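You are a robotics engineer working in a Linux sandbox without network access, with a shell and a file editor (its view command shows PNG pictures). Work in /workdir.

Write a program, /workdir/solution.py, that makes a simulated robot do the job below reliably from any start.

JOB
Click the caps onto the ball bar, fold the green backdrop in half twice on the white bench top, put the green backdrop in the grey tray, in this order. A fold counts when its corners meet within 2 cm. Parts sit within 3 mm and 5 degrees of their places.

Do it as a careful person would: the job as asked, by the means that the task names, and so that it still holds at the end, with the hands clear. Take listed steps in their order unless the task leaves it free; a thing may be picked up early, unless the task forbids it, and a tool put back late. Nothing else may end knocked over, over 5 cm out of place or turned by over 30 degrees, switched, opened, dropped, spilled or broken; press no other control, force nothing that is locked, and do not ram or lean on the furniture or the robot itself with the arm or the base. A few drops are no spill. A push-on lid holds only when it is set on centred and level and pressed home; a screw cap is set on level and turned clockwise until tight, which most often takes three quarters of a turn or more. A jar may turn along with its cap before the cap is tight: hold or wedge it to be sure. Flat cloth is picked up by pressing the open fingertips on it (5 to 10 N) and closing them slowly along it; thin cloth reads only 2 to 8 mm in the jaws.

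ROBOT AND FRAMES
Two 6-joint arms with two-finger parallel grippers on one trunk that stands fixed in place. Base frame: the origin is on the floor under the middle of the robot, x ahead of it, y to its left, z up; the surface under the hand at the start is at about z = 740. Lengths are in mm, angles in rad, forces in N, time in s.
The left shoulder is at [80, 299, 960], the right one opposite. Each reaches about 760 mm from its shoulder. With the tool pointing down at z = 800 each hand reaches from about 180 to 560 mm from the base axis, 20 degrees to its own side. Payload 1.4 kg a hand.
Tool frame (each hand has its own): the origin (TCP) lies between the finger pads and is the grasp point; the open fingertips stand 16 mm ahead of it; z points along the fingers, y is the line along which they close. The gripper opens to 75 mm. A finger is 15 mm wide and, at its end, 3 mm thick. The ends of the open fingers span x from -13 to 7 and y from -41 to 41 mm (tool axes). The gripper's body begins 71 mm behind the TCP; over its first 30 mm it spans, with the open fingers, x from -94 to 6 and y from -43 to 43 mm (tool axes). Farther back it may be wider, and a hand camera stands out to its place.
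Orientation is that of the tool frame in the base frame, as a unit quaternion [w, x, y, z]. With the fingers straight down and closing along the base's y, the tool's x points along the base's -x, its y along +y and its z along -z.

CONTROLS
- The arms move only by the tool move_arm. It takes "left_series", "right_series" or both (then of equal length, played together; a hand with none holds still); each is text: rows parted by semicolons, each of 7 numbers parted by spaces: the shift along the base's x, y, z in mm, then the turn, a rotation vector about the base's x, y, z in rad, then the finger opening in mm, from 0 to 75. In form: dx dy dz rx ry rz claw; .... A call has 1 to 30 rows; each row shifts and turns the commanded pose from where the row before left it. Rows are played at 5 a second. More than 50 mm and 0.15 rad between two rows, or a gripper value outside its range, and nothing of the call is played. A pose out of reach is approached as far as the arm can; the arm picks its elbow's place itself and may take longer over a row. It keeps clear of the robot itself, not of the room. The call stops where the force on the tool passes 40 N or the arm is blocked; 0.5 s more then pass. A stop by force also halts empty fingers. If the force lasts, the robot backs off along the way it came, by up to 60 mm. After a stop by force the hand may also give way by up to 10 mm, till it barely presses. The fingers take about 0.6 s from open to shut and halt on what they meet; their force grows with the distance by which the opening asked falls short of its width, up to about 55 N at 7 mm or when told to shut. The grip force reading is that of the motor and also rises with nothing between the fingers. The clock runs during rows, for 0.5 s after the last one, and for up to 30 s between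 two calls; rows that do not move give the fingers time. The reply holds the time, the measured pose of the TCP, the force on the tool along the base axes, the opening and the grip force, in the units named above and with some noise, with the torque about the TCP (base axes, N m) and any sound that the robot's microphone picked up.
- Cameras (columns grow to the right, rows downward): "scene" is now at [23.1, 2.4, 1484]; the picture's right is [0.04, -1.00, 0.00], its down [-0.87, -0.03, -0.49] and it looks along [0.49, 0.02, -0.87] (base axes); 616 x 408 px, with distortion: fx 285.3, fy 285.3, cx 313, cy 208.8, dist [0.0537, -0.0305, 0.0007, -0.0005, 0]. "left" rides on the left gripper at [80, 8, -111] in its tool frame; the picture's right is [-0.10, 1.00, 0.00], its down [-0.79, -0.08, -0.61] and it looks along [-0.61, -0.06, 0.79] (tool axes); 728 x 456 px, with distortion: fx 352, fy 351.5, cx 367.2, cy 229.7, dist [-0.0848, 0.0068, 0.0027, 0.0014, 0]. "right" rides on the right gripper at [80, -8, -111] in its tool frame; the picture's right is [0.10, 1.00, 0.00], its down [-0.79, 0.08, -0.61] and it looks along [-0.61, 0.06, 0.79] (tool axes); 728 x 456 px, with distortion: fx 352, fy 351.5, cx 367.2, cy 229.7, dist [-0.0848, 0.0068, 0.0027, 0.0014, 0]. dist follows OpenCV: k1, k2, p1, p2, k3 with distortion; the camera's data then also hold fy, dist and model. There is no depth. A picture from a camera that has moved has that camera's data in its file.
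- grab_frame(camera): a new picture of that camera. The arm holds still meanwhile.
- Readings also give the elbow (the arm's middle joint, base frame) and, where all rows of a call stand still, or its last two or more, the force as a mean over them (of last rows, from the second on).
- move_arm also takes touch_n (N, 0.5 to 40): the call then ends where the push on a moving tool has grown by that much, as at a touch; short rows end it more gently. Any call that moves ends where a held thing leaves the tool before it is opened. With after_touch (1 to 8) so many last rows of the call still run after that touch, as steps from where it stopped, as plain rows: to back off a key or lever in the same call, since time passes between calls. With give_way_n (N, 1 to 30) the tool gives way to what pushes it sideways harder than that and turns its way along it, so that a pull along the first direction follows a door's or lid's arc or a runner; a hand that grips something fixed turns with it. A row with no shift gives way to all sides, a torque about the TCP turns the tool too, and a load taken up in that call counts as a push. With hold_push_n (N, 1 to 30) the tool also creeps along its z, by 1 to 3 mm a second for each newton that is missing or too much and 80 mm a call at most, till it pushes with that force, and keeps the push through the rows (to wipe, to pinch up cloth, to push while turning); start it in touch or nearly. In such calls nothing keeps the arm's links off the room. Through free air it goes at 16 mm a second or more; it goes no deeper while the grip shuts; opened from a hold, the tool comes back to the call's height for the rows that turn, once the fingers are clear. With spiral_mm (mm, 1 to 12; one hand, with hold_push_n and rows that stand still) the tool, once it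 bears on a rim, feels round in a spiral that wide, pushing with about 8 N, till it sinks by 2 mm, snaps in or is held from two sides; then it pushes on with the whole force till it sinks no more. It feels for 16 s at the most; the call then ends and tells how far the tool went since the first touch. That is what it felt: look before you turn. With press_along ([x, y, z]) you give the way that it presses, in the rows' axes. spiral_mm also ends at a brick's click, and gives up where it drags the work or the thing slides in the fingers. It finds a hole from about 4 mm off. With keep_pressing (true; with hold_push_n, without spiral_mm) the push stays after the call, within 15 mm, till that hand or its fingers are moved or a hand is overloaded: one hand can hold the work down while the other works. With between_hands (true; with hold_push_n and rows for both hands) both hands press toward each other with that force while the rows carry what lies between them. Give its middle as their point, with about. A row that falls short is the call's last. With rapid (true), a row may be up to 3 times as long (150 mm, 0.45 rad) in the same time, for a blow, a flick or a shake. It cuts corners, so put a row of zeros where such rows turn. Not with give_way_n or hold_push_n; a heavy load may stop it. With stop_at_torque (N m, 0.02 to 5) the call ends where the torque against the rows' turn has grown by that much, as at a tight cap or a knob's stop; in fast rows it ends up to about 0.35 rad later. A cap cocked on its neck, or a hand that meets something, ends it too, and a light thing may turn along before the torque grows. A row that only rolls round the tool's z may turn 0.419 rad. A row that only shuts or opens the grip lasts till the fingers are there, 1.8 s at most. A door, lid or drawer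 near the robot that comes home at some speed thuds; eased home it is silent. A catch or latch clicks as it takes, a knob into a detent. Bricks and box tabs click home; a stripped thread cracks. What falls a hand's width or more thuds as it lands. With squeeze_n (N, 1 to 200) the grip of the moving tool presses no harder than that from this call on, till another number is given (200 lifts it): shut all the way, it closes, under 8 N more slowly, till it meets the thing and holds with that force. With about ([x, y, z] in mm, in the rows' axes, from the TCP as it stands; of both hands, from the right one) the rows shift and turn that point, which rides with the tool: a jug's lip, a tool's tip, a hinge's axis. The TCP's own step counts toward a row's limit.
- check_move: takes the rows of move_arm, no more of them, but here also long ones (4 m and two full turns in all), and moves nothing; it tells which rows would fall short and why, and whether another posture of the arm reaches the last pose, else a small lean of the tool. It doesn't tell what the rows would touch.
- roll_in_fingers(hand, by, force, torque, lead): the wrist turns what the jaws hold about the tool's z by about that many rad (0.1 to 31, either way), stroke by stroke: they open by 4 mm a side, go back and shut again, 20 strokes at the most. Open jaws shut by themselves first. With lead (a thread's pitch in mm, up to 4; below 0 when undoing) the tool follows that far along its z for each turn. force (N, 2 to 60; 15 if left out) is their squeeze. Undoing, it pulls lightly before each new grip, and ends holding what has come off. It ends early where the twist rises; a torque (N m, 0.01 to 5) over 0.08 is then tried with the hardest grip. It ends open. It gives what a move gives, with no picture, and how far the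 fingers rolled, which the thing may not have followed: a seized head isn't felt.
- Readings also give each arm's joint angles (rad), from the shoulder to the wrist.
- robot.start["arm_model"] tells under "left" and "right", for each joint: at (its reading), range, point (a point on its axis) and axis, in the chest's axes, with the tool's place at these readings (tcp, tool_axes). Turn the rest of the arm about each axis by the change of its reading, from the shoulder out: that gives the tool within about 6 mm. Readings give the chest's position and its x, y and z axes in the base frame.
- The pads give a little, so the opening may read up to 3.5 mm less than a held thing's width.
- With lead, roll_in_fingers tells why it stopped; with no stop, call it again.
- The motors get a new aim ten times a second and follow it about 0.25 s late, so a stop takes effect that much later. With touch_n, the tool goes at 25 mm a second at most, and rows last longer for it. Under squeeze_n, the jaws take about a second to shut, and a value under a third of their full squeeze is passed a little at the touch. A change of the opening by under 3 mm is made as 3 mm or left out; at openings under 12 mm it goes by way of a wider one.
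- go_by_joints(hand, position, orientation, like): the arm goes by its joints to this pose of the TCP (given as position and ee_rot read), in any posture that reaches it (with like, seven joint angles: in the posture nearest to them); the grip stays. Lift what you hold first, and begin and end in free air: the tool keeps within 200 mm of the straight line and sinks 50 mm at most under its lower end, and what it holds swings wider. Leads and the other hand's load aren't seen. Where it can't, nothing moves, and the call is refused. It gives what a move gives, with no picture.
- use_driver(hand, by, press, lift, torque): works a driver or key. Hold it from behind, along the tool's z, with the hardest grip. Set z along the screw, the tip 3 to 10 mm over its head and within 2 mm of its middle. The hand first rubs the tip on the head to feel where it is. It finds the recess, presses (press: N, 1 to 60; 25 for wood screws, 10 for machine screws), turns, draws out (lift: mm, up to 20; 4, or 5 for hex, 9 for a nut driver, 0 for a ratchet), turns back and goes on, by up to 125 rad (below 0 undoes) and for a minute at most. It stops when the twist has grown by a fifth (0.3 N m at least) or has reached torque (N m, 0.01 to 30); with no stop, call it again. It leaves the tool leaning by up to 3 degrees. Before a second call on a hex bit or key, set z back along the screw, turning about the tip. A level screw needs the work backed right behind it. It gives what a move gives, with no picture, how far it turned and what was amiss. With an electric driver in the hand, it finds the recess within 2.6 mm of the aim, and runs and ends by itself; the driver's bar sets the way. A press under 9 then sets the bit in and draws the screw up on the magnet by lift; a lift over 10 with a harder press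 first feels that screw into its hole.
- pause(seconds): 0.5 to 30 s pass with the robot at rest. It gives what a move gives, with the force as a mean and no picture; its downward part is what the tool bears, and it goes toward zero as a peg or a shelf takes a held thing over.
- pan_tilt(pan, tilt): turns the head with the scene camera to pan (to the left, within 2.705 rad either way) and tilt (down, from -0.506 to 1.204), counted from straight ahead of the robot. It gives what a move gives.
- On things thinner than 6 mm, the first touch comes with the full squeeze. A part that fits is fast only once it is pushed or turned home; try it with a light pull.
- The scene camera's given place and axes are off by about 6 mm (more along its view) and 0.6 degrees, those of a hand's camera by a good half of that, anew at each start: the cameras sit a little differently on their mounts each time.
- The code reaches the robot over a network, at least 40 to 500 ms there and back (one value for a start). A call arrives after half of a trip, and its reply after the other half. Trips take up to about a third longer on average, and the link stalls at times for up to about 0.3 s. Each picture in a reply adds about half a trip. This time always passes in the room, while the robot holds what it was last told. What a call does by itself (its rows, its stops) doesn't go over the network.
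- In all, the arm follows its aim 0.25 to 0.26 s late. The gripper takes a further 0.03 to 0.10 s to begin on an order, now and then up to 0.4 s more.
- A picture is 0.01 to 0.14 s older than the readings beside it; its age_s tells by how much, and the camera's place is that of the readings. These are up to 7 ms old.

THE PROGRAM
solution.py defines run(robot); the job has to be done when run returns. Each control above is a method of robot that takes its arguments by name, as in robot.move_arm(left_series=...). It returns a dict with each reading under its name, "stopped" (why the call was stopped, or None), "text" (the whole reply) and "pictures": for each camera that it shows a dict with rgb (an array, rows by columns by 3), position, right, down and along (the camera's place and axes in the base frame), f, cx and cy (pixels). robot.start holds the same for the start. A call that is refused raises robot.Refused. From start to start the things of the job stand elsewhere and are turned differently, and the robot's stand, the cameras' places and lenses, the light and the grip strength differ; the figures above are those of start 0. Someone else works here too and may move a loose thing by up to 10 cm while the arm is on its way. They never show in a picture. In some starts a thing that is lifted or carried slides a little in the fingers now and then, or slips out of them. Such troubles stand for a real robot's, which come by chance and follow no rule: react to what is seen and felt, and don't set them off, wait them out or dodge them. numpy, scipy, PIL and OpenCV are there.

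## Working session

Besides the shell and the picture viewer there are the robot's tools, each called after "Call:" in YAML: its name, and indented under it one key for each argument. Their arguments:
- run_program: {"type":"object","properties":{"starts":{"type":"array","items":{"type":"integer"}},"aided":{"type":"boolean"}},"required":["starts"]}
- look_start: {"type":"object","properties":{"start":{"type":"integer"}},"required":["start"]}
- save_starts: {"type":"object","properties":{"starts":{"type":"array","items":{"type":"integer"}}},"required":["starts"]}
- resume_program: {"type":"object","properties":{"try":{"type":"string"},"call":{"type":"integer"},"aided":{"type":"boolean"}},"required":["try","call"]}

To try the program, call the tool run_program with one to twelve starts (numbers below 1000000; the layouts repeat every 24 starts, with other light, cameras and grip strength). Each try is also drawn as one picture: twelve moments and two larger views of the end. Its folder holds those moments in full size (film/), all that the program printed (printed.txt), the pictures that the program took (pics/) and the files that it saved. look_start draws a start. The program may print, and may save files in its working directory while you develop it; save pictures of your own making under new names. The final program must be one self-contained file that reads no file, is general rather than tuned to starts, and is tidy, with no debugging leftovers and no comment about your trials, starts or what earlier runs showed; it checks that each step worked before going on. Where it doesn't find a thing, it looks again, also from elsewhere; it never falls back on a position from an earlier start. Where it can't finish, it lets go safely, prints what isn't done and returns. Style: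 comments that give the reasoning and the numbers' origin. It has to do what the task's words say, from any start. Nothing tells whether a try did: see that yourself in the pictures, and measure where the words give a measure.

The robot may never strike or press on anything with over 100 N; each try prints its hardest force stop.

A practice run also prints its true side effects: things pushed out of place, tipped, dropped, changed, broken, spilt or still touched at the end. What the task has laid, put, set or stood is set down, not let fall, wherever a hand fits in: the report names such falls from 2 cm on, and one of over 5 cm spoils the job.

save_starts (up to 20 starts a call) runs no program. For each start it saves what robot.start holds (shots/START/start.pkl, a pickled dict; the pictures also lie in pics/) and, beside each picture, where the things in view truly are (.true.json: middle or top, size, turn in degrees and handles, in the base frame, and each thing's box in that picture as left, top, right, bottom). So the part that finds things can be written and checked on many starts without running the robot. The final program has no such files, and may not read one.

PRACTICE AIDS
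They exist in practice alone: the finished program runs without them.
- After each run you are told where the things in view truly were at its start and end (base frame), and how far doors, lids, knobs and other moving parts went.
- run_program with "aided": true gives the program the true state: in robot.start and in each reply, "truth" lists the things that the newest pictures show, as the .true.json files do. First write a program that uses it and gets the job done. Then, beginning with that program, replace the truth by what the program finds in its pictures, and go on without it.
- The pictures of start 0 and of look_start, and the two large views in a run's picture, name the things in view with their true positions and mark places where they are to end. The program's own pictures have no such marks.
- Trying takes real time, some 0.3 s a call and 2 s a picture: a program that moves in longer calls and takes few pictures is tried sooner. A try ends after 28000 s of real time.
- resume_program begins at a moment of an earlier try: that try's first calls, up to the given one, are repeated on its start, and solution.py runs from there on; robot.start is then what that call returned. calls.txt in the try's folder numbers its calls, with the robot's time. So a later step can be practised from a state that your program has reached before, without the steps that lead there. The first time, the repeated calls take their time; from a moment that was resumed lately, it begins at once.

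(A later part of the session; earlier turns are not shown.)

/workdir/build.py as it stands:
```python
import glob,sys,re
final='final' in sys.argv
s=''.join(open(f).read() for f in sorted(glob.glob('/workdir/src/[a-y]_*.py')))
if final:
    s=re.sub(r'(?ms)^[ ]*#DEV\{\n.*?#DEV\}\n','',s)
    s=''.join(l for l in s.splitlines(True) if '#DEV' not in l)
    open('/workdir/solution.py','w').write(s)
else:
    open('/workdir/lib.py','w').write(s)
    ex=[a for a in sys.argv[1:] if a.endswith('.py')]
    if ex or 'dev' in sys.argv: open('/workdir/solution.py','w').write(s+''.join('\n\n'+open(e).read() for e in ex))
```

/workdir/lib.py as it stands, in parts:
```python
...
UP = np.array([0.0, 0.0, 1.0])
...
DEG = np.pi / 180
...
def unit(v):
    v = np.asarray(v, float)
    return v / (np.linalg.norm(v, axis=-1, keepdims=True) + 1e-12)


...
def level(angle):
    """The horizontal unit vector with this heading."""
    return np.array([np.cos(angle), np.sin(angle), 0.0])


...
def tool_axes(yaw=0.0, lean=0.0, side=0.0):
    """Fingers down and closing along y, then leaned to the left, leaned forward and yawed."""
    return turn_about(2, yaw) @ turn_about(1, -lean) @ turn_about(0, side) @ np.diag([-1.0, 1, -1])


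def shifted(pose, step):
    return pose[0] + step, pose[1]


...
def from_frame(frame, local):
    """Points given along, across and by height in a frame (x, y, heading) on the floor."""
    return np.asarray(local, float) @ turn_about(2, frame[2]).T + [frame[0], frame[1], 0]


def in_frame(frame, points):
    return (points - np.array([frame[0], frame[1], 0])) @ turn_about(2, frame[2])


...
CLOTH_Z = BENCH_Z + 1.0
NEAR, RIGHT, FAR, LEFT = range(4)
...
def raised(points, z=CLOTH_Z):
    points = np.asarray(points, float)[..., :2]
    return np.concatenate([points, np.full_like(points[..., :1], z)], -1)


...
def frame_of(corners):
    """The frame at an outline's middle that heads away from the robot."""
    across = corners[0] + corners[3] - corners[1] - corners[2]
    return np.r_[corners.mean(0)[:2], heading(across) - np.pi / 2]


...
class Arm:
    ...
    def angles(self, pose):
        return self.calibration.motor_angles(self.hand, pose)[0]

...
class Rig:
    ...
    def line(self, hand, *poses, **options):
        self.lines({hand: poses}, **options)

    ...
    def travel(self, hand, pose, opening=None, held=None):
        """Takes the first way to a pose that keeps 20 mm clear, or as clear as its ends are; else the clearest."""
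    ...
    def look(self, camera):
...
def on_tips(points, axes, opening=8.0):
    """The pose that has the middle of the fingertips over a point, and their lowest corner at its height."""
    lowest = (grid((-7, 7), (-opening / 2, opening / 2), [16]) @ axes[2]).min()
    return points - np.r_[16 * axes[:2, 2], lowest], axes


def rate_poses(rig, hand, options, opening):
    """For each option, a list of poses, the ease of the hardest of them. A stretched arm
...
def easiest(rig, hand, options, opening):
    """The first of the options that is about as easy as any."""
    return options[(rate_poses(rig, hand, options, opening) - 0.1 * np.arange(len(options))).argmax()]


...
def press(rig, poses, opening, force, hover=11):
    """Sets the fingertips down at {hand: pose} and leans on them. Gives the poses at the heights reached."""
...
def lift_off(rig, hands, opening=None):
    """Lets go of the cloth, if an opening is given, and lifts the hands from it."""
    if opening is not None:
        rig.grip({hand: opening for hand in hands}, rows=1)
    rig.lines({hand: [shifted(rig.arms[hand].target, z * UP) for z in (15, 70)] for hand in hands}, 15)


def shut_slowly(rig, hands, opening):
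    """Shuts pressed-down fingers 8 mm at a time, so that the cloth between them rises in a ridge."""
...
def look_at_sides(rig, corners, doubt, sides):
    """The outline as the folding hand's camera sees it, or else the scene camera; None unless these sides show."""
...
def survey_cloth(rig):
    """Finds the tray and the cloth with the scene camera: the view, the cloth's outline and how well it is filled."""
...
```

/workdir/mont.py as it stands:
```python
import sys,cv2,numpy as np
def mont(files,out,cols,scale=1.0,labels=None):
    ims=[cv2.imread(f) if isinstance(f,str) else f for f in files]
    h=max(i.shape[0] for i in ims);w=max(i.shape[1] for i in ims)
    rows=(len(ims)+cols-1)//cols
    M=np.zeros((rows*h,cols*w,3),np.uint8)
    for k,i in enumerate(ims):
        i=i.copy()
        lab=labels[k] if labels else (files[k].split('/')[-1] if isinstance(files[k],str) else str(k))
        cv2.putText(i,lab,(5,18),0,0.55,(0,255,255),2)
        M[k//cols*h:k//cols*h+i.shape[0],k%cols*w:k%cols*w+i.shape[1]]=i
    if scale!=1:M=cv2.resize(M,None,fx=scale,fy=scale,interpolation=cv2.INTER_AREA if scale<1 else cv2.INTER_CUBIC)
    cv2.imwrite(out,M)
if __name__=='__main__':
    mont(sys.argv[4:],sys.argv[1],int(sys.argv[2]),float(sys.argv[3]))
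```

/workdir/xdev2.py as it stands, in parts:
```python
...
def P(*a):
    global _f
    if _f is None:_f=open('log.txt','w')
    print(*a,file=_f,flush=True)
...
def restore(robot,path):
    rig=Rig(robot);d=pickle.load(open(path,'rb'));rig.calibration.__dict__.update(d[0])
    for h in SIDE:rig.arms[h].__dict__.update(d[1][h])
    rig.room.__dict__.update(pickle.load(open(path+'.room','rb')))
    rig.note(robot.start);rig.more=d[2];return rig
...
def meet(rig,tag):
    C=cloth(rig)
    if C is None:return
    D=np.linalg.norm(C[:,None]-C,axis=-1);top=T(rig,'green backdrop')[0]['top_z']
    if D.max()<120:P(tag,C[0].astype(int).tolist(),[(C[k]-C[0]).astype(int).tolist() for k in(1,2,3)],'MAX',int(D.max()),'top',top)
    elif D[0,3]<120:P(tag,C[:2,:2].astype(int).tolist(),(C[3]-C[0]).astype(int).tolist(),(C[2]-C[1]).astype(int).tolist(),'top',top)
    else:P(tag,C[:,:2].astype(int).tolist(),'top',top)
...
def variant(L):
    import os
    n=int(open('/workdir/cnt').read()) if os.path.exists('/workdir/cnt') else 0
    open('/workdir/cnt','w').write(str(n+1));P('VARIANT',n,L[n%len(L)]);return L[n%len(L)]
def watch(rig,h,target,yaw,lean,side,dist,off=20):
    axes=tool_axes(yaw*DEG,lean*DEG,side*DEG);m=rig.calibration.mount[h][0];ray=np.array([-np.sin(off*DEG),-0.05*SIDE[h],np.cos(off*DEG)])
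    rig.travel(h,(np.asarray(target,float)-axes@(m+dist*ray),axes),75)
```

```bash
cd /workdir && cat xdev2.py xend.py b.sh sw.sh x70.py x72.py pk.sh
```

```text
#DEV helpers appended to experiments
import pickle,sys,time
np.set_printoptions(precision=1,suppress=True,linewidth=190)
_f=None
def P(*a):
    global _f
    if _f is None:_f=open('log.txt','w')
    print(*a,file=_f,flush=True)
def T(rig,name): return [t for t in (getattr(rig,'truth',None) or []) if t['name']==name]
def dump(rig,name='state.pkl',**more):
    pickle.dump((rig.calibration.__dict__,{h:{k:v for k,v in a.__dict__.items() if k!='calibration'} for h,a in rig.arms.items()},more),open(name,'wb'));pickle.dump({k:v for k,v in rig.room.__dict__.items() if k!='calibration'},open(name+'.room','wb'))
def restore(robot,path):
    rig=Rig(robot);d=pickle.load(open(path,'rb'));rig.calibration.__dict__.update(d[0])
    for h in SIDE:rig.arms[h].__dict__.update(d[1][h])
    rig.room.__dict__.update(pickle.load(open(path+'.room','rb')))
    rig.note(robot.start);rig.more=d[2];return rig
def cloth(rig):
    c=T(rig,'green backdrop');return np.array(c[0]['own_corners']) if c else None
def st(rig,tag,hands=SIDE):
    P(tag,'t',rig.reply['time'],*[f"{h[0]} e{(rig.arms[h].pose[0]-rig.arms[h].target[0]).round()} w{rig.arms[h].width}" for h in hands])
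def off(rig,corners):
    C=cloth(rig)
    if C is None:return ''
    d=corners[:,None,:2]-C[:,:2];k=np.linalg.norm(d,axis=2).argmin(1);return [d[i,k[i]].round().astype(int).tolist() if np.linalg.norm(d[i,k[i]])<40 else '' for i in range(4)]
def meet(rig,tag):
    C=cloth(rig)
    if C is None:return
    D=np.linalg.norm(C[:,None]-C,axis=-1);top=T(rig,'green backdrop')[0]['top_z']
    if D.max()<120:P(tag,C[0].astype(int).tolist(),[(C[k]-C[0]).astype(int).tolist() for k in(1,2,3)],'MAX',int(D.max()),'top',top)
    elif D[0,3]<120:P(tag,C[:2,:2].astype(int).tolist(),(C[3]-C[0]).astype(int).tolist(),(C[2]-C[1]).astype(int).tolist(),'top',top)
    else:P(tag,C[:,:2].astype(int).tolist(),'top',top)
def seecloth(rig,view):
    k=rig.calibration.see_cloth(view);rig.seen=getattr(rig,'seen',[])+[(view.camera[0],k,round(float(getattr(view,'cloth_fit',(0,0))[1])))];return k
def capst(rig,tag):pass
_note=Rig.note
KNOWN=('stops so far','time','left_','right_','chest','head pan','truth')
def note(self,reply):
    _note(self,reply);self.truth=reply.get('truth') or getattr(self,'truth',None)
    extra=[l[:160] for l in reply['text'].splitlines() if not l.startswith(KNOWN) and 'joints allow' not in l]
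    if extra and extra!=['taken']:P('  REPLY',reply['time'],extra)
    return reply
Rig.note=note
_look=Rig.look
def look(self,camera):
    v=_look(self,camera);self.truth=v.truth or getattr(self,'truth',None);self.views=[];return v
Rig.look=look
def variant(L):
    import os
    n=int(open('/workdir/cnt').read()) if os.path.exists('/workdir/cnt') else 0
    open('/workdir/cnt','w').write(str(n+1));P('VARIANT',n,L[n%len(L)]);return L[n%len(L)]
def watch(rig,h,target,yaw,lean,side,dist,off=20):
    axes=tool_axes(yaw*DEG,lean*DEG,side*DEG);m=rig.calibration.mount[h][0];ray=np.array([-np.sin(off*DEG),-0.05*SIDE[h],np.cos(off*DEG)])
    rig.travel(h,(np.asarray(target,float)-axes@(m+dist*ray),axes),75)
_run=run
def run(robot):
    import traceback
    try:_run(robot)
    except Exception as e:P('EXC',repr(e)[:200],[f'{f.name}:{f.line[:70]}' for f in traceback.extract_tb(e.__traceback__)[1:3]])
#!/bin/bash
cd /workdir; rm -f cnt; python3 build.py xdev2.py $@ xend.py
#!/bin/bash
# sw.sh RUNPREFIX [regex]: compact cloth logs of all starts of a run
for d in $(ls -d runs/$1_* | sort -V); do echo "== ${d#runs/}"; W=${W:-130} ./cl.sh ${d#runs/} "${2:-hooked|turn|laid|true|slung|STOP|EXC|TIGHT|REPLY}" | grep -v "true \[\[.*\], \[.*\], \[.*\], \[.*\]\] top 74"; done
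def run(robot):
    rig=Rig(robot);get_bearings(rig)
    try:fold_and_stow(rig)
    finally:P(getattr(rig,'seen',0))
def run(robot):
    inset,bite,t,cap,F=variant([(77,34,6,12,9),(77,34,7,22,9),(77,24,7,22,9)])
    rig=restore(robot,'/workdir/runs/129_start0/state2.pkl');room=rig.room;h='right'
    view,corners,fill=survey_cloth(rig);opening=bite+12
    def hp(c):return hook_poses(c[2]+inset*unit(c[1]-c[2]),level(frame_of(c)[2]+np.pi/2),5*DEG,bite,12,t,cap)
    rig.travel(h,shifted(hp(corners)(opening),80*UP),opening);corners=look_at_sides(rig,corners,20,{RIGHT});yaw=frame_of(corners)[2]
    watch(rig,'left',(corners[1]+corners[2])/2,-90,50,0,330)
    pose=hook2(rig,hp(corners),level(yaw+np.pi/2),opening,F,shots=1);rig.line(h,shifted(pose,12*UP));rig.look(h);meet(rig,rig.arms[h].width)
    x,y,_=in_frame(room.tray,pose[0]);lane=77-inset+15
    for k,(along,z) in enumerate([(y-40,80)]+STOW):
        rig.line(h,on_tips(from_frame(room.tray,[lane+(x-lane)*np.clip((along-92)/(y-92),0,1),along+(k==5)*(bite-34)/2,741+z]),tool_axes(room.tray[2],5*DEG)),step=15)
        if k==0:rig.look('left');meet(rig,'up')
    lift_off(rig,[h],26);rig.look(h);meet(rig,'end')
#!/bin/bash
# pk.sh K cols scale [pattern]: compact log + montage of the last K pictures of the newest run
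d=$(ls -d runs/* | tail -1); W=${W:-230} ./cl.sh ${d#runs/}
python3 mont.py v/a.png ${2:-4} ${3:-0.5} $(ls $d/pics/*.png | grep -E "${4:-.}" | sort -t/ -k4 -n | tail -$1)
```

```bash
cd /workdir && cat src/c_motion.py
```

```text
# --------------------------------------------------------------------------------------
# Motion
# --------------------------------------------------------------------------------------

STIFFNESS = np.array([80, 80, 80, 10, 10, 10]) * 1000.0  # N mm/rad, from pressing on the bench
ROW_SHIFT, ROW_TURN = 48.0, 0.145  # just inside move_arm's limits for a row
OPEN = 75.0
TURN_WEIGHT = 70.0  # mm of miss that a turn of 1 rad counts as
HEAD_TURNS = [(0.15, 1.03), (0.5, 0.95), (-0.2, 0.95)]  # (pan, tilt); the first shows all of the job
# Raised high and pointing ahead, an arm hides nothing on the bench from the scene camera.
HOME = {hand: (np.array([400.0, 290 * s, 1150]), tool_axes(lean=50 * DEG)) for hand, s in SIDE.items()}


class Stopped(Exception):
    """A move was cut short by force, or fell short of its pose."""


def as_text(rows):
    return "; ".join(" ".join(f"{v:.5f}" for v in row) for row in rows)


class Arm:
    """One arm's readings, and what it was last told."""

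    def __init__(self, hand, calibration, reply):
        self.hand, self.calibration = hand, calibration
        self.read(reply)
        self.goal = self.q  # the motor angles wanted
        self.lead = np.zeros(6)  # the command's lead over them
        self.told = forward(hand, self.q)  # move_arm's rows count from this pose
        self.adrift = False  # True while `told` is only a guess
        self.opening = OPEN

    def read(self, reply):
        self.q = np.delete(np.array(reply[self.hand + "_joint angles"], float), 2)
        self.width = float(reply[self.hand + "_grip_width"])
        self.force = np.array(reply[self.hand + "_wrist_force"], float)

    @property
    def band(self):
        """How far short of its command each joint stops, as measured in slow sweeps.

        Every command leads the wanted angle by that much. At the shoulder and the elbow,
        the friction grows with the lever of the hand's weight.
        """
        points, _, (tip, _) = arm_chain(self.hand, self.goal)
        shoulder, elbow = np.linalg.norm(((points[4] + tip) / 2 - points[1:3])[:, :2], axis=1)
        return np.array([0.4, 0.25 + 0.0032 * shoulder, 0.35 + 0.0022 * elbow, 1.2, 1.05, 0.72]) * DEG

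    @property
    def pull(self):
        """For each joint, from -1 to 1, which way its motor pulls."""
        return np.clip((self.goal + self.lead - self.q) / (0.5 * self.band), -1, 1)

    @property
    def pose(self):
        """Where the tool truly is."""
        return self.calibration.tool_pose(self.hand, self.q, self.pull)

    @property
    def target(self):
        """Where the tool is meant to be."""
        return self.calibration.tool_pose(self.hand, self.goal, np.clip(self.lead / self.band, -1, 1))

    def angles(self, pose):
        return self.calibration.motor_angles(self.hand, pose)[0]

    def give(self, force):
        """How far the commands must lead the joints for the tool to push with this force."""
        points, axes, (tip, _) = arm_chain(self.hand, self.goal)
        return np.cross(axes, tip - points) @ force / STIFFNESS

    def rows_to(self, command, opening):
        """The rows that take the commanded pose to these joint angles."""
        pose = forward(self.hand, command)
        shift, spin = pose[0] - self.told[0], turn_between(self.told[1], pose[1])
        self.told, self.opening = pose, opening
        return np.r_[shift, spin, opening]

    def step_to(self, q, opening, extra=0.0):
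        """The row for one step of a path; `extra` is added to the command, to push."""
        band = self.band
        self.lead = np.clip(self.lead + 8 * (q - self.goal), -band, band)
        self.goal = q
        return self.rows_to(q + self.lead + extra, opening)


class Rig:
    """Moves the arms in true coordinates and takes calibrated pictures."""

    def __init__(self, robot):
        self.robot = robot
        self.calibration = Calibration()
        self.room = Room(self.calibration)
        self.arms = {hand: Arm(hand, self.calibration, robot.start) for hand in SIDE}
        self.reply = robot.start
        self.clicks = 0
        self.head = None

    def note(self, reply):
        self.reply = reply
        self.clicks += "snap" in reply["text"] or "click" in reply["text"]
        for arm in self.arms.values():
            arm.read(reply)
        return reply

    def play(self, rows, **options):
        """Plays {hand: rows} together, splitting rows that are too long for move_arm."""
        count = max(len(series) for series in rows.values())
        table = np.array([list(series) + [np.r_[np.zeros(6), series[-1][6]]] * (count - len(series))
                          for series in rows.values()])
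        size = np.maximum(np.linalg.norm(table[..., :3], axis=2) / ROW_SHIFT,
                          np.linalg.norm(table[..., 3:6], axis=2) / ROW_TURN)
        parts = np.maximum(np.ceil(size.max(0)), 1).astype(int)
        table[..., :6] /= parts[:, None]
        table = np.repeat(table, parts, axis=1)
        for first in range(0, table.shape[1], 30):
            series = {hand + "_series": as_text(part[first:first + 30]) for hand, part in zip(rows, table)}
            self.note(self.robot.move_arm(**series, **options))
            if self.reply["stopped"] or "out of reach" in self.reply["text"]:
                # The robot has changed the commanded pose to about where the arm got to.
                for arm in (self.arms[hand] for hand in rows):
                    arm.lead = arm.lead * ("now the measured one" not in self.reply["text"])
                    arm.goal, arm.told, arm.adrift = arm.q, forward(arm.hand, arm.q + arm.lead), True
                raise Stopped(self.reply["stopped"] or "a pose was out of reach")

    def anchor(self, hand):
        """Makes the commanded pose known again; go_by_joints is the one absolute command."""
        arm = self.arms[hand]
        if arm.adrift:
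            position, axes = forward(hand, arm.q)
            try:
                reply = self.robot.go_by_joints(
                    hand=hand, position=position.tolist(), like=np.insert(arm.q, 2, 0).tolist(),
                    orientation=np.roll(Rotation.from_matrix(axes).as_quat(), 1).tolist())
            except self.robot.Refused:
                return
            arm.goal, arm.lead, arm.told, arm.adrift = arm.q, np.zeros(6), (position, axes), bool(reply["stopped"])
            self.note(reply)

    def follow(self, paths, opening=None, **options):
        """Follows {hand: motor angles for each row}."""
        self.play({hand: [self.arms[hand].step_to(q, self.arms[hand].opening if opening is None else opening)
                          for q in path] for hand, path in paths.items()}, **options)

    def lines(self, ways, step=20.0, opening=None, **options):
        """Takes the hands, in step, along straight lines through {hand: poses}, `step` mm to a row."""
        paths = {hand: [] for hand in ways}
        for legs in zip(*(zip([self.arms[hand].target, *poses], poses) for hand, poses in ways.items())):
            size = max(max(np.linalg.norm(b[0] - a[0]), 300 * np.linalg.norm(turn_between(a[1], b[1]))) for a, b in legs)
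            count = int(size / step) + 1
            for hand, (a, b) in zip(ways, legs):
                paths[hand] += [self.arms[hand].angles(blend(a, b, (k + 1) / count)) for k in range(count)]
        self.follow({hand: path + path[-1:] for hand, path in paths.items()}, opening, **options)

    def line(self, hand, *poses, **options):
        self.lines({hand: poses}, **options)

    def joint_path(self, start, end):
        count = int(np.max(np.abs(end - start) / [0.07, 0.08, 0.08, 0.1, 0.12, 0.12])) + 1
        return list(np.linspace(start, end, count + 1)[1:])

    def swing(self, goals, opening=None):
        """Moves in joint space to {hand: motor angles}."""
        for hand in goals:
            self.anchor(hand)
        self.follow({hand: self.joint_path(self.arms[hand].goal, q) + [q] for hand, q in goals.items()}, opening)

    def path_clearance(self, hand, path, opening, held=None, **spared):
        """For each step of a path, the clearance from the room and the other arm; `held` is a cap's centre in tool axes."""
        poses = [self.calibration.tool_pose(hand, q, 0.0) for q in path]
        poses = np.array([p for p, _ in poses]), np.array([r for _, r in poses])
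        other = self.arms["left" if hand == "right" else "right"]
        gap = np.minimum(self.room.clearance(hand, poses, opening, **spared),
                         gap_between(body_balls(hand, poses, opening), body_balls(other.hand, other.pose, other.width)) - 30)
        if held is not None:
            centres = poses[0] + poses[1] @ held
            gap = np.minimum(gap, np.minimum(self.room.distance(centres, **spared), centres[:, 2] - BENCH_Z) - 32)
        return gap

    def allows(self, hand, path):
        """Whether the robot's own planner would follow the path all the way."""
        here, rows = self.arms[hand].told, []
        for k in np.unique(np.linspace(0, len(path) - 1, 30).astype(int)):
            pose = forward(hand, path[k])
            rows.append(np.r_[pose[0] - here[0], turn_between(here[1], pose[1]), self.arms[hand].opening])
            here = pose
        try:
            text = self.robot.check_move(**{hand + "_series": as_text(rows)})["text"]
            if "fall short" in text: P("  CHECK", [l[:110] for l in text.splitlines() if "short" in l]) if not getattr(self, "told", 0) else 0; self.told = "fall short" in text  #DEV
            return "fall short" not in text
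        except self.robot.Refused:
            return True  # too long to be checked in one go

    def paths_to(self, hand, pose):
        """Ways to a pose in joint space: direct ones first, then higher ones, then roundabout ones."""
        arm = self.arms[hand]
        start, end, inward = arm.target, arm.angles(pose), np.array([0.2, 0, 0, 0, 0, 0])
        for detour in ("none", "inward", "home"):
            for rise, fall in ((0, 0), (0, 40), (40, 0), (40, 40), (90, 90), (150, 150)):
                a, b = (np.clip(arm.angles(shifted(p, h * UP)), JOINT_LOW + 0.03, JOINT_HIGH - 0.03)
                        for p, h in ((start, rise), (pose, fall)))
                between = {"none": [], "inward": [a + inward, b + inward], "home": [arm.angles(HOME[hand])]}[detour]
                knots = [arm.goal, a, *between, b, end]
                yield [q for c, d in zip(knots, knots[1:]) if np.abs(d - c).max() > 0.02 for q in self.joint_path(c, d)] + [end]

    def travel(self, hand, pose, opening=None, held=None):
        """Takes the first way to a pose that keeps 20 mm clear, or as clear as its ends are; else the clearest."""
        self.anchor(hand)
        arm = self.arms[hand]
        width = max(arm.width, opening or 0)
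        ends = self.path_clearance(hand, [arm.goal, arm.angles(pose)], width, held).min() - 2
        tight = []
        for path in self.paths_to(hand, pose):
            gap = self.path_clearance(hand, path, width, held).min()
            if gap < min(20, ends):
                tight.append((gap, path))
            elif self.allows(hand, path):
                return self.follow({hand: path}, opening)
        P("  TIGHT", ends, [round(g) for g, _ in tight], arm.goal, arm.angles(pose))  #DEV
        for gap, path in sorted(tight, key=lambda way: -way[0]):
            if gap > 2 and self.allows(hand, path):
                return self.follow({hand: path}, opening)
        raise Stopped("there is no clear way")

    def back_off(self, hand):
        """Lifts a hand clear of whatever stopped it, as far as there is room."""
        arm = self.arms[hand]
        for _ in range(2):
            try:
                self.anchor(hand)
                pose = shifted(arm.target, 30 * UP)
                before, after = (self.room.ease(hand, (p[0][None], p[1][None]), arm.width)[0] for p in (arm.target, pose))
                if before < 20 and after > min(before, 2):
                    self.line(hand, pose)
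            except Stopped:
                continue

    def go_home(self, *hands):
        for hand in hands:
            if np.linalg.norm(self.arms[hand].target[0] - HOME[hand][0]) > 40:
                self.travel(hand, HOME[hand])

    def settle(self, hand, pose=None, within=1.2, tries=14):
        """Trims the joints' commands until the tool is at the pose. Gives the miss in mm.

        A joint that is set moving stops again some 0.2 degrees off by chance, so each try
        moves only the set of joints that promises to leave the smallest miss.
        """
        arm = self.arms[hand]
        pose = arm.target if pose is None else pose
        urge = np.zeros(6)  # extra lead for joints that did not budge
        for attempt in range(tries + 1):
            now = arm.pose
            miss = np.r_[pose[0] - now[0], TURN_WEIGHT * turn_between(now[1], pose[1])]
            if np.linalg.norm(miss) < within + 0.2 * attempt or attempt == tries:
                return np.linalg.norm(miss)
            points, axes, (tip, _) = arm_chain(hand, arm.q)
            effect = np.c_[np.cross(axes, tip - points), TURN_WEIGHT * axes].T
            choices = [(chosen, np.linalg.lstsq(effect * chosen, miss, rcond=None)[0]) for chosen in grid(*[(0, 1)] * 6)[1:]]
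            chosen, step = min(choices, key=lambda c: np.sum((miss - effect @ c[1]) ** 2) + np.sum((0.15 * DEG * effect * c[0]) ** 2))
            before, held, way = arm.q, arm.goal + arm.lead - arm.q, np.sign(step)
            lead = way * np.maximum(held * way, 0.8 * arm.band) + urge * (held * way > 0) * way
            # The joints left alone get some slack, or they might jump on later.
            slack = np.clip(held, -0.6 * arm.band, 0.6 * arm.band)
            arm.goal, arm.lead = arm.q + step, np.clip(np.where(chosen, lead, slack), -2 * arm.band, 2 * arm.band)
            self.play({hand: [arm.rows_to(arm.goal + arm.lead, arm.opening), np.r_[np.zeros(6), arm.opening]]})
            urge = 0.1 * arm.band * (chosen * (np.abs(arm.q - before) < 0.04 * DEG))
            self.misses = getattr(self, "misses", []) + [np.linalg.norm(miss)]  #DEV

    def grip(self, openings, rows=3, **options):
        for hand, opening in openings.items():
            self.arms[hand].opening = opening
        self.play({hand: [np.r_[np.zeros(6), opening]] * rows for hand, opening in openings.items()}, **options)

    def turn_head(self, pan, tilt):
        if self.head != (pan, tilt):
            self.head = pan, tilt
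            self.note(self.robot.pan_tilt(pan=pan, tilt=tilt))

    def as_view(self, camera, picture):
        view = View(camera, picture)
        if camera in SIDE:
            arm = self.arms[camera]
            offset, facing = nominal_mount(camera)
            axes = view.read_pose[1] @ facing.T  # the camera's data have more digits than the readings
            view.q, view.pull = inverse(camera, view.read_pose[0] - axes @ offset, axes)[0], arm.pull
            view.hidden = view.cover(gripper_parts(arm.width), self.calibration.mount[camera], 4)
        view.pose = self.calibration.camera_pose(view)
        return view

    def look(self, camera):
        reply = self.robot.grab_frame(camera=camera)
        self.clicks += "snap" in reply["text"] or "click" in reply["text"]
        view = self.as_view(camera, reply["pictures"][camera])
        view.truth = reply.get("truth")  #DEV
        self.views = getattr(self, "views", []) + [(view, set(self.room.capped))]  #DEV
        return view


# --------------------------------------------------------------------------------------
# Looking round
# --------------------------------------------------------------------------------------

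def viewpoints(rig, hand, target, ranges):
    """Comfortable poses from which a hand's camera sees a point past its fingers, and the camera's places."""
    turns = grid(np.arange(-120, 121, 20), np.arange(-30, 61, 15), (-30, 0, 30)) * DEG
    axes = np.array([tool_axes(*row) for row in turns])[:, None]
    sights = np.array([reach * unit([-0.36, across, 1]) for reach in ranges for across in (-0.35, 0, 0.35)])
    eyes = (target - (axes @ sights[..., None])[..., 0]).reshape(-1, 3)
    axes = np.repeat(axes, len(sights), 1).reshape(-1, 3, 3)
    positions = eyes - axes @ rig.calibration.mount[hand][0]
    good = (rig.room.ease(hand, (positions, axes), OPEN) > 14) & (positions[:, 2] > BENCH_Z + 100)
    return (positions[good], axes[good]), eyes[good]


def track_bar(rig, view, unsure=()):
    """Learns from the bar in a view. If it is not where it was, finds it anew. True if it was seen."""
    calibration, capped = rig.calibration, rig.room.capped
    if calibration.see_bar(view, capped, unsure):
        return True
    found = find_bar(view)
    if found is None:
        return False
    state, cov = calibration.x.copy(), calibration.cov.copy()
    calibration.set_landmark("bar", found, [12, 12, 3 * DEG])
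    if calibration.see_bar(view, capped, unsure):
        return True
    calibration.x, calibration.cov = state, cov
    return False


def calibrate(rig, hand, target, learn, count, ranges, turns=np.inf):
    """Pictures a landmark from postures as unlike each other as can be; `learn` takes each view.
    True if at least half as many views as asked for were of use."""
    (positions, axes), _ = viewpoints(rig, hand, target, ranges)
    angles = rig.arms[hand].angles((positions, axes))
    novelty = np.where(np.abs(angles - JOINT_MIDDLE).max(1) < turns, 9 - np.linalg.norm(angles - JOINT_MIDDLE, axis=1), 0)
    used = 0
    for _ in range(2 * count):
        if used == count or not novelty.any():
            break
        k = novelty.argmax()
        novelty = np.minimum(novelty, np.linalg.norm(angles - angles[k], axis=1))
        try:
            rig.travel(hand, (positions[k], axes[k]), OPEN)
        except Stopped:
            rig.anchor(hand)
            continue
        used += bool(learn(rig.look(hand)))
    return used >= count / 2


def get_bearings(rig):
    """Fits the hand cameras' mounts, finds the bar and calibrates the left arm on it."""
    calibration = rig.calibration
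    for hand in SIDE:
        calibration.mount[hand] = fit_mount(View(hand, rig.robot.start["pictures"][hand]))[0]
    rig.swing({hand: rig.arms[hand].angles(HOME[hand]) for hand in SIDE})  # straight up, into free air
    for pan, tilt in HEAD_TURNS:
        rig.turn_head(pan, tilt)
        view = rig.look("scene")
        found = find_bar(view)
        if found is not None:
            calibration.set_landmark("bar", found, [15, 15, 3 * DEG])
            if calibration.see_bar(view):
                break
    else:
        raise Failure("the ball bar was not found")
    rig.room.frame = calibration.bar.copy()
    if not calibrate(rig, "left", raised(calibration.bar, BAR_TOP), lambda view: track_bar(rig, view), 7, (290, 360), 1.3):
        raise Failure("the left arm could not be calibrated")
    rig.room.frame = calibration.bar.copy()
```

```bash
cd /workdir; grep -n "JOINT_LOW\|JOINT_HIGH\|def tool_axes" -A1 src/a_base.py | head -30; grep -n "def tool_axes" -A8 src/a_base.py; ./sw.sh 155 "true|slung" | cut -c1-120; cat cl.sh
```

```text
50:def tool_axes(yaw=0.0, lean=0.0, side=0.0):
51-    """Fingers down and closing along y, then leaned to the left, leaned forward and yawed."""
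--
102:JOINT_LOW = np.array([-2.583, -1.536, 0.035, -1.536, 0.22, -2.059])
103:JOINT_HIGH = np.array([3.019, 2.059, 2.75, 1.536, 2.92, 2.059])
104-JOINT_MIDDLE = np.array([0.0, 0.4, 1.5, 1.1, 1.57, 0.0])
50:def tool_axes(yaw=0.0, lean=0.0, side=0.0):
51-    """Fingers down and closing along y, then leaned to the left, leaned forward and yawed."""
52-    return turn_about(2, yaw) @ turn_about(1, -lean) @ turn_about(0, side) @ np.diag([-1.0, 1, -1])
53-
54-
55-def shifted(pose, step):
56-    return pose[0] + step, pose[1]
57-
58-
== 155_start1
 true [[302, 180], [352, -196], [657, -154], [604, 221]] top 752.0
 true [[489, 206], [489, -182]] [0, -2, 2] [1, 2, 1] top 748.0
 true [502, 74, 741] [[-11, -11, 9], [-7, 0, 4], [-1, -4, 2]] MAX 17 top 768.0
 slung w1.9 [502, 89, 741] [[-11, -12, 8], [-7, 1, 4], [-1, -3, 2]] MAX 18 top 770.0
 true [500, -257, 745] [[-4, -22, 7], [-9, -1, 6], [1, -3, 2]] MAX 23 top 784.0
== 155_start2
 true [[313, 247], [368, -129], [673, -83], [615, 291]] top 752.0
 true [[541, 271], [531, -117]] [-22, 7, 2] [3, 11, 1] top 753.0
 true [543, 83, 741] [[1, -10, 8], [0, -4, 4], [-21, 8, 3]] MAX 28 top 765.0
 slung w2.6 [531, 89, 741] [[3, -18, 8], [0, -7, 6], [-21, 8, 3]] MAX 35 top 783.0
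 true [615, -178, 745] [[13, -38, 7], [9, -28, 2], [-19, -2, 3]] MAX 48 top 766.0
== 155_start3
 true [[278, 316], [296, -63], [604, -47], [582, 331]] top 752.0
 true [[560, 295], [452, -79]] [-2, -2, 2] [2, 3, 2] top 747.0
 true [519, 118, 741] [[-12, -9, 9], [-6, 5, 4], [-2, -3, 2]] MAX 17 top 773.0
 slung w2.1 [523, 128, 741] [[-15, -13, 9], [-7, 4, 3], [-3, -2, 2]] MAX 21 top 775.0
 true [573, -128, 745] [[-4, -24, 7], [-10, 0, 6], [-1, -3, 2]] MAX 25 top 784.0
== 155_start4
 true [[384, 213], [413, -165], [720, -139], [687, 237]] top 752.0
 true [[506, 221], [507, -168]] [1, -3, 2] [0, 2, 2] top 745.0
 true [523, 65, 741] [[1, -12, 10], [0, 6, 6], [0, -4, 2]] MAX 18 top 768.0
 slung w1.9 [520, 84, 741] [[1, -17, 11], [-1, 2, 5], [1, -4, 2]] MAX 20 top 765.0
 true [574, -229, 745] [[2, -26, 10], [-4, 0, 5], [0, -4, 2]] MAX 27 top 768.0
== 155_start5
 true [[249, 182], [330, -189], [631, -122], [546, 247]] top 752.0
 true [[498, 223], [498, -165]] [-1, -2, 2] [1, 2, 1] top 746.0
 true [514, 62, 741] [[-12, -14, 10], [-16, -1, 7], [-1, -2, 2]] MAX 20 top 766.0
 slung w3.1 [511, 76, 741] [[-10, -24, 10], [-15, -9, 7], [0, -2, 2]] MAX 27 top 773.0
 true [477, -237, 745] [[-1, -36, 9], [-9, -20, 6], [0, -3, 2]] MAX 37 top 766.0
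== 155_start8
 true [[375, 124], [408, -254], [714, -226], [679, 150]] top 752.0
 true [[547, 127], [547, -261]] [0, -2, 3] [0, 2, 2] top 748.0
 true [550, -13, 741] [[-3, -10, 10], [-2, 8, 3], [0, -3, 2]] MAX 19 top 770.0
 slung w2.4 [542, 7, 741] [[-5, -22, 10], [-5, 3, 4], [0, -3, 3]] MAX 25 top 772.0
 true [567, -357, 745] [[3, -26, 10], [-6, -3, 6], [1, -5, 2]] MAX 28 top 776.0
#!/bin/bash
# cl.sh run [regex]: compact log
grep -E "${2:-.}" runs/$1/log.txt | grep -vE "  (half|over t|at t|laid t|inspect|above|grip)|'taken'" | sed -E 's/np.float(64|32)//g; s/array//g; s/ +/ /g;s/([0-9]\.[0-9])[0-9]{3,}/\1/g; s/([0-9])\.0?([], ])/\1\2/g' | cut -c1-${W:-200}
```

```bash
cd /workdir && cat > x75.py <<'E'
RES={4:'155_start4/state3.pkl',1:'155_start1/state2.pkl',8:'155_start8/state2.pkl'}
def which(robot):
    t=robot.start['time']
    return t
def crease_pinch(rig,corners,d,w,lean,sgn,inset=77):
    yaw=frame_of(corners)[2];left=level(yaw+np.pi/2)
    spot=corners[2]+inset*unit(corners[1]-corners[2])+d*left
    return on_tips(raised(spot,CLOTH_Z+4),tool_axes(yaw+sgn*np.pi/2,sgn*lean*DEG),w)
def run(robot):
    S,d,w,F,lean=variant(VAR)
    rig=restore(robot,'/workdir/runs/'+RES[S]);room=rig.room;h='right'
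    view,corners,fill=survey_cloth(rig);meet(rig,'start')
    rig.travel(h,shifted(crease_pinch(rig,corners,d,w,lean,1),80*UP),w);corners=look_at_sides(rig,corners,20,{RIGHT});yaw=frame_of(corners)[2]
    if WATCH:watch(rig,'left',(corners[1]+corners[2])/2,-90,50,0,330)
    pose=crease_pinch(rig,corners,d,w,lean,1)
    pose=press(rig,{h:pose},w,F,hover=16)[h];rig.look(h);meet(rig,'pressed')
    shut_slowly(rig,[h],w);rig.look(h);meet(rig,f'shut {rig.arms[h].width}')
    rig.line(h,shifted(pose,15*UP));rig.look(h)
    x,y,_=in_frame(room.tray,pose[0]);lane=x/2
    for k,(along,z) in enumerate([(y-40,90),(162,110),(92,125),(12,115),(-55,50),(-105,10)]):
        if k and along>y-50:continue
        p=from_frame(room.tray,[lane+(x-lane)*np.clip((along-92)/(y-92),0,1),along,741+z])
        opts=[[on_tips(p,tool_axes(room.tray[2]+a*DEG,l*DEG,s*DEG))] for a in (90,80,70,60) for l in (lean+10,lean+20) for s in (0,-15,15)]
        po=easiest(rig,h,opts,20)[0];P(k,p,rate_poses(rig,h,opts,20).reshape(4,-1).max(1),rig.arms[h].angles(po)/DEG)
        rig.line(h,po,step=15)
        if k in(0,3):rig.look('left' if WATCH and k==0 else h);meet(rig,f'up {rig.arms[h].width}')
    lift_off(rig,[h],40);rig.look(h);meet(rig,'end')
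E
cat > xv.py <<'E'
WATCH=1
VAR=[(4,6,45,11,10)]
E
./b.sh xv.py x75.py
```

```text
(no output)
```

Call:
resume_program:
  try: "155_start4"
  call: 145
  aided: true

```text
start 4: the program ran to its end; ended at 281 s after 29 calls; force stops 0; side effects: none; picture: runs/156_start4/film.png
truly, at the start (base frame, mm): sphere cap middle [381.0, 436.0, 759.0], turned -113.0 degrees; sphere cap middle [459.0, 395.0, 759.0], turned 19.0 degrees; sphere cap middle [662.0, 305.0, 759.0], turned 58.0 degrees; sphere cap middle [773.0, 303.0, 759.0], turned 151.0 degrees; green backdrop middle [551.0, 37.0, 741.0], its own corners [[384.0, 213.0, 741.0], [413.0, -165.0, 741.0], [720.0, -139.0, 741.0], [687.0, 237.0, 742.0]], 99% lying open; white bench top top [598.0, -295.0, 740.0], turned -90.0 degrees; tray top [534.0, -341.0, 744.0], turned -90.0 degrees; ball bar middle [483.0, 290.0, 771.0], turned -90.0 degrees
truly, at the end (base frame, mm): sphere cap middle [381.0, 436.0, 759.0], turned -113.0 degrees; sphere cap middle [459.0, 395.0, 759.0], turned 19.0 degrees; sphere cap middle [773.0, 303.0, 759.0], turned 151.0 degrees; green backdrop middle [487.0, -358.0, 753.0], its own corners [[563.0, -269.0, 745.0], [565.0, -284.0, 755.0], [561.0, -268.0, 749.0], [562.0, -275.0, 747.0]], 22% lying open; white bench top top [598.0, -295.0, 740.0], turned -90.0 degrees; tray top [534.0, -341.0, 744.0], turned -90.0 degrees; hexagon post middle [509.0, -546.0, 776.0], turned -90.0 degrees; hexagon post middle [451.0, -546.0, 776.0], turned -90.0 degrees; hexagon post middle [567.0, -546.0, 776.0], turned -90.0 degrees; grey tray middle [534.0, -341.0, 752.0], turned -90.0 degrees; post holder middle [538.0, -575.0, 747.0], turned -90.0 degrees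; hexagon post middle [509.0, -604.0, 776.0], turned -90.0 degrees; hexagon post middle [451.0, -604.0, 776.0], turned -90.0 degrees; hexagon post middle [625.0, -546.0, 776.0], turned -90.0 degrees; hexagon post middle [567.0, -604.0, 776.0], turned -90.0 degrees; ball bar middle [483.0, 290.0, 771.0], turned -90.0 degrees
```

```bash
cd /workdir && ./pk.sh 8 4 0.5
```

```text
VARIANT 0 (4, 6, 45, 11, 10)
 tray scene [ 535.7 -339.5 0.2] (np.int64(89), np.int64(92), 92)
start [523, 65, 741] [[1, -12, 10], [0, 6, 6], [0, -4, 2]] MAX 18 top 768.0
 sides right {0, 1, 2, 3} [ 9.8 10.8 -3.2 0.8 -2.1 -1.3 -3.6 17.7] ['', '', '', [1, 18]]
 press right [-1.7 -0.8 -0.5] [-0.1 0.4 0.2] 14.2
pressed [524, 62, 741] [[1, -12, 10], [0, 6, 6], [0, -4, 2]] MAX 18 top 764.0
shut 5.5 [526, 53, 741] [[1, -14, 10], [0, 3, 7], [0, -4, 2]] MAX 17 top 768.0
0 [ 452.6 -155.7 831 ] [10 10 10 10] [ 16.4 38.4 83.8 56.3 70 -71.3]
up 4.8 [532, -41, 741] [[2, -14, 7], [0, 4, 3], [-1, -4, 2]] MAX 18 top 850.0
1 [ 460.8 -177.7 851 ] [10 10 10 10] [ 13.3 37.9 79.9 61.9 69.8 -74.6]
2 [ 486.8 -247.6 866 ] [10 10 10 10] [ 3.7 41.8 69.7 71.5 69.2 -84.8]
3 [ 487.1 -327.6 856 ] [10 10 10 10] [ -6.6 43.9 68.5 74.4 69.3 -95.7]
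up 4.8 [569, -205, 758] [[0, -17, 14], [-4, 3, 4], [-3, -5, 6]] MAX 22 top 877.0
4 [ 487.4 -394.6 791 ] [10 10 10 10] [ -14.9 51.8 69.5 68.4 69.9 -104.5]
5 [ 487.5 -444.6 751 ] [6 5.6 4.4 3 ] [ -20.8 59.7 63.9 68 70.5 -110.7]
end [563, -269, 745] [[2, -15, 10], [-2, 1, 4], [-1, -6, 2]] MAX 18 top 775.0
```

View /workdir/v/a.png

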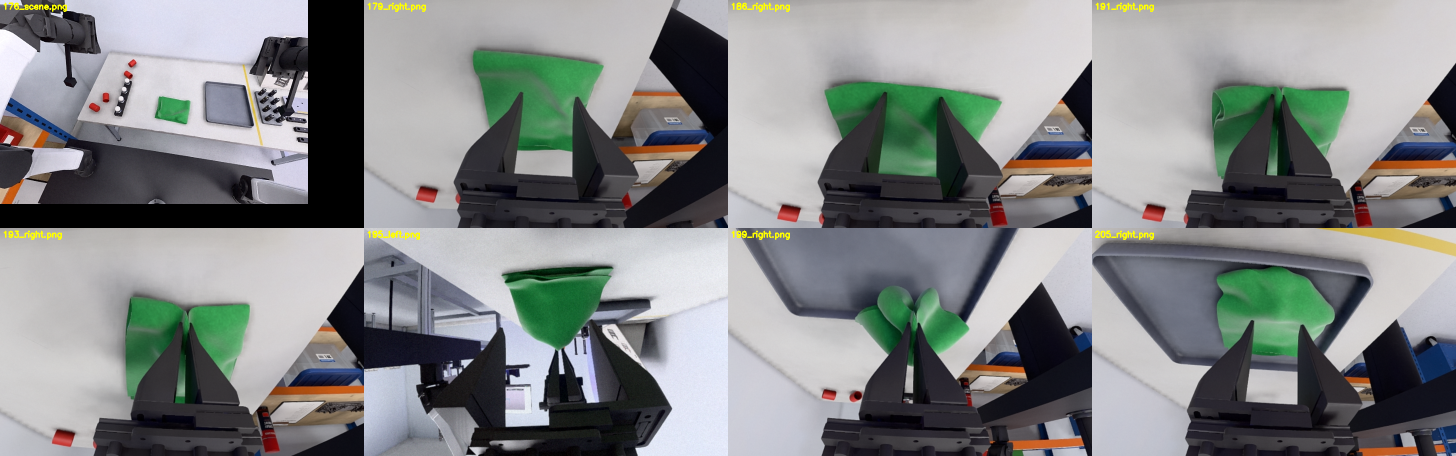

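```bash
cd /workdir; cat > xv.py <<'E'
WATCH=0
VAR=[(4,0,45,11,10),(4,12,45,11,10),(4,4,32,11,10),(1,4,40,11,10),(8,4,40,11,10)]
E
./b.sh xv.py x75.py; cat > rs.sh <<'E'
#!/bin/bash
# rs.sh N regex: compact logs of the newest N runs
for d in $(ls -d runs/* | sort -V | tail -$1); do echo "== ${d#runs/}"; W=${W:-150} ./cl.sh ${d#runs/} "${2:-.}"; done
E
chmod +x rs.sh
```

```text
(no output)
```

Call:
resume_program:
  try: "155_start4"
  call: 145
  aided: true

```text
start 4: the program ran to its end; ended at 283 s after 28 calls; force stops 0; side effects: none; picture: runs/157_start4/film.png
truly, at the start (base frame, mm): sphere cap middle [381.0, 436.0, 759.0], turned -113.0 degrees; sphere cap middle [459.0, 395.0, 759.0], turned 19.0 degrees; sphere cap middle [662.0, 305.0, 759.0], turned 58.0 degrees; sphere cap middle [773.0, 303.0, 759.0], turned 151.0 degrees; green backdrop middle [551.0, 37.0, 741.0], its own corners [[384.0, 213.0, 741.0], [413.0, -165.0, 741.0], [720.0, -139.0, 741.0], [687.0, 237.0, 742.0]], 99% lying open; white bench top top [598.0, -295.0, 740.0], turned -90.0 degrees; tray top [534.0, -341.0, 744.0], turned -90.0 degrees; ball bar middle [483.0, 290.0, 771.0], turned -90.0 degrees
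truly, at the end (base frame, mm): sphere cap middle [381.0, 436.0, 759.0], turned -113.0 degrees; sphere cap middle [459.0, 395.0, 759.0], turned 19.0 degrees; sphere cap middle [662.0, 305.0, 759.0], turned 58.0 degrees; sphere cap middle [773.0, 303.0, 759.0], turned 151.0 degrees; green backdrop middle [484.0, -345.0, 749.0], its own corners [[550.0, -248.0, 745.0], [554.0, -258.0, 756.0], [549.0, -244.0, 749.0], [550.0, -251.0, 747.0]], 25% lying open; white bench top top [598.0, -295.0, 740.0], turned -90.0 degrees; tray top [534.0, -341.0, 744.0], turned -90.0 degrees; hexagon post middle [509.0, -546.0, 776.0], turned -90.0 degrees; hexagon post middle [451.0, -546.0, 776.0], turned -90.0 degrees; grey tray middle [534.0, -341.0, 752.0], turned -90.0 degrees; post holder middle [538.0, -575.0, 747.0], turned -90.0 degrees; hexagon post middle [509.0, -604.0, 776.0], turned -90.0 degrees; hexagon post middle [451.0, -604.0, 776.0], turned -90.0 degrees; hexagon post middle [567.0, -604.0, 776.0], turned -90.0 degrees; cage base plate middle [578.0, -780.0, 747.0], turned -90.0 degrees; long cage bar middle [360.0, -780.0, 748.0], turned -90.0 degrees
```

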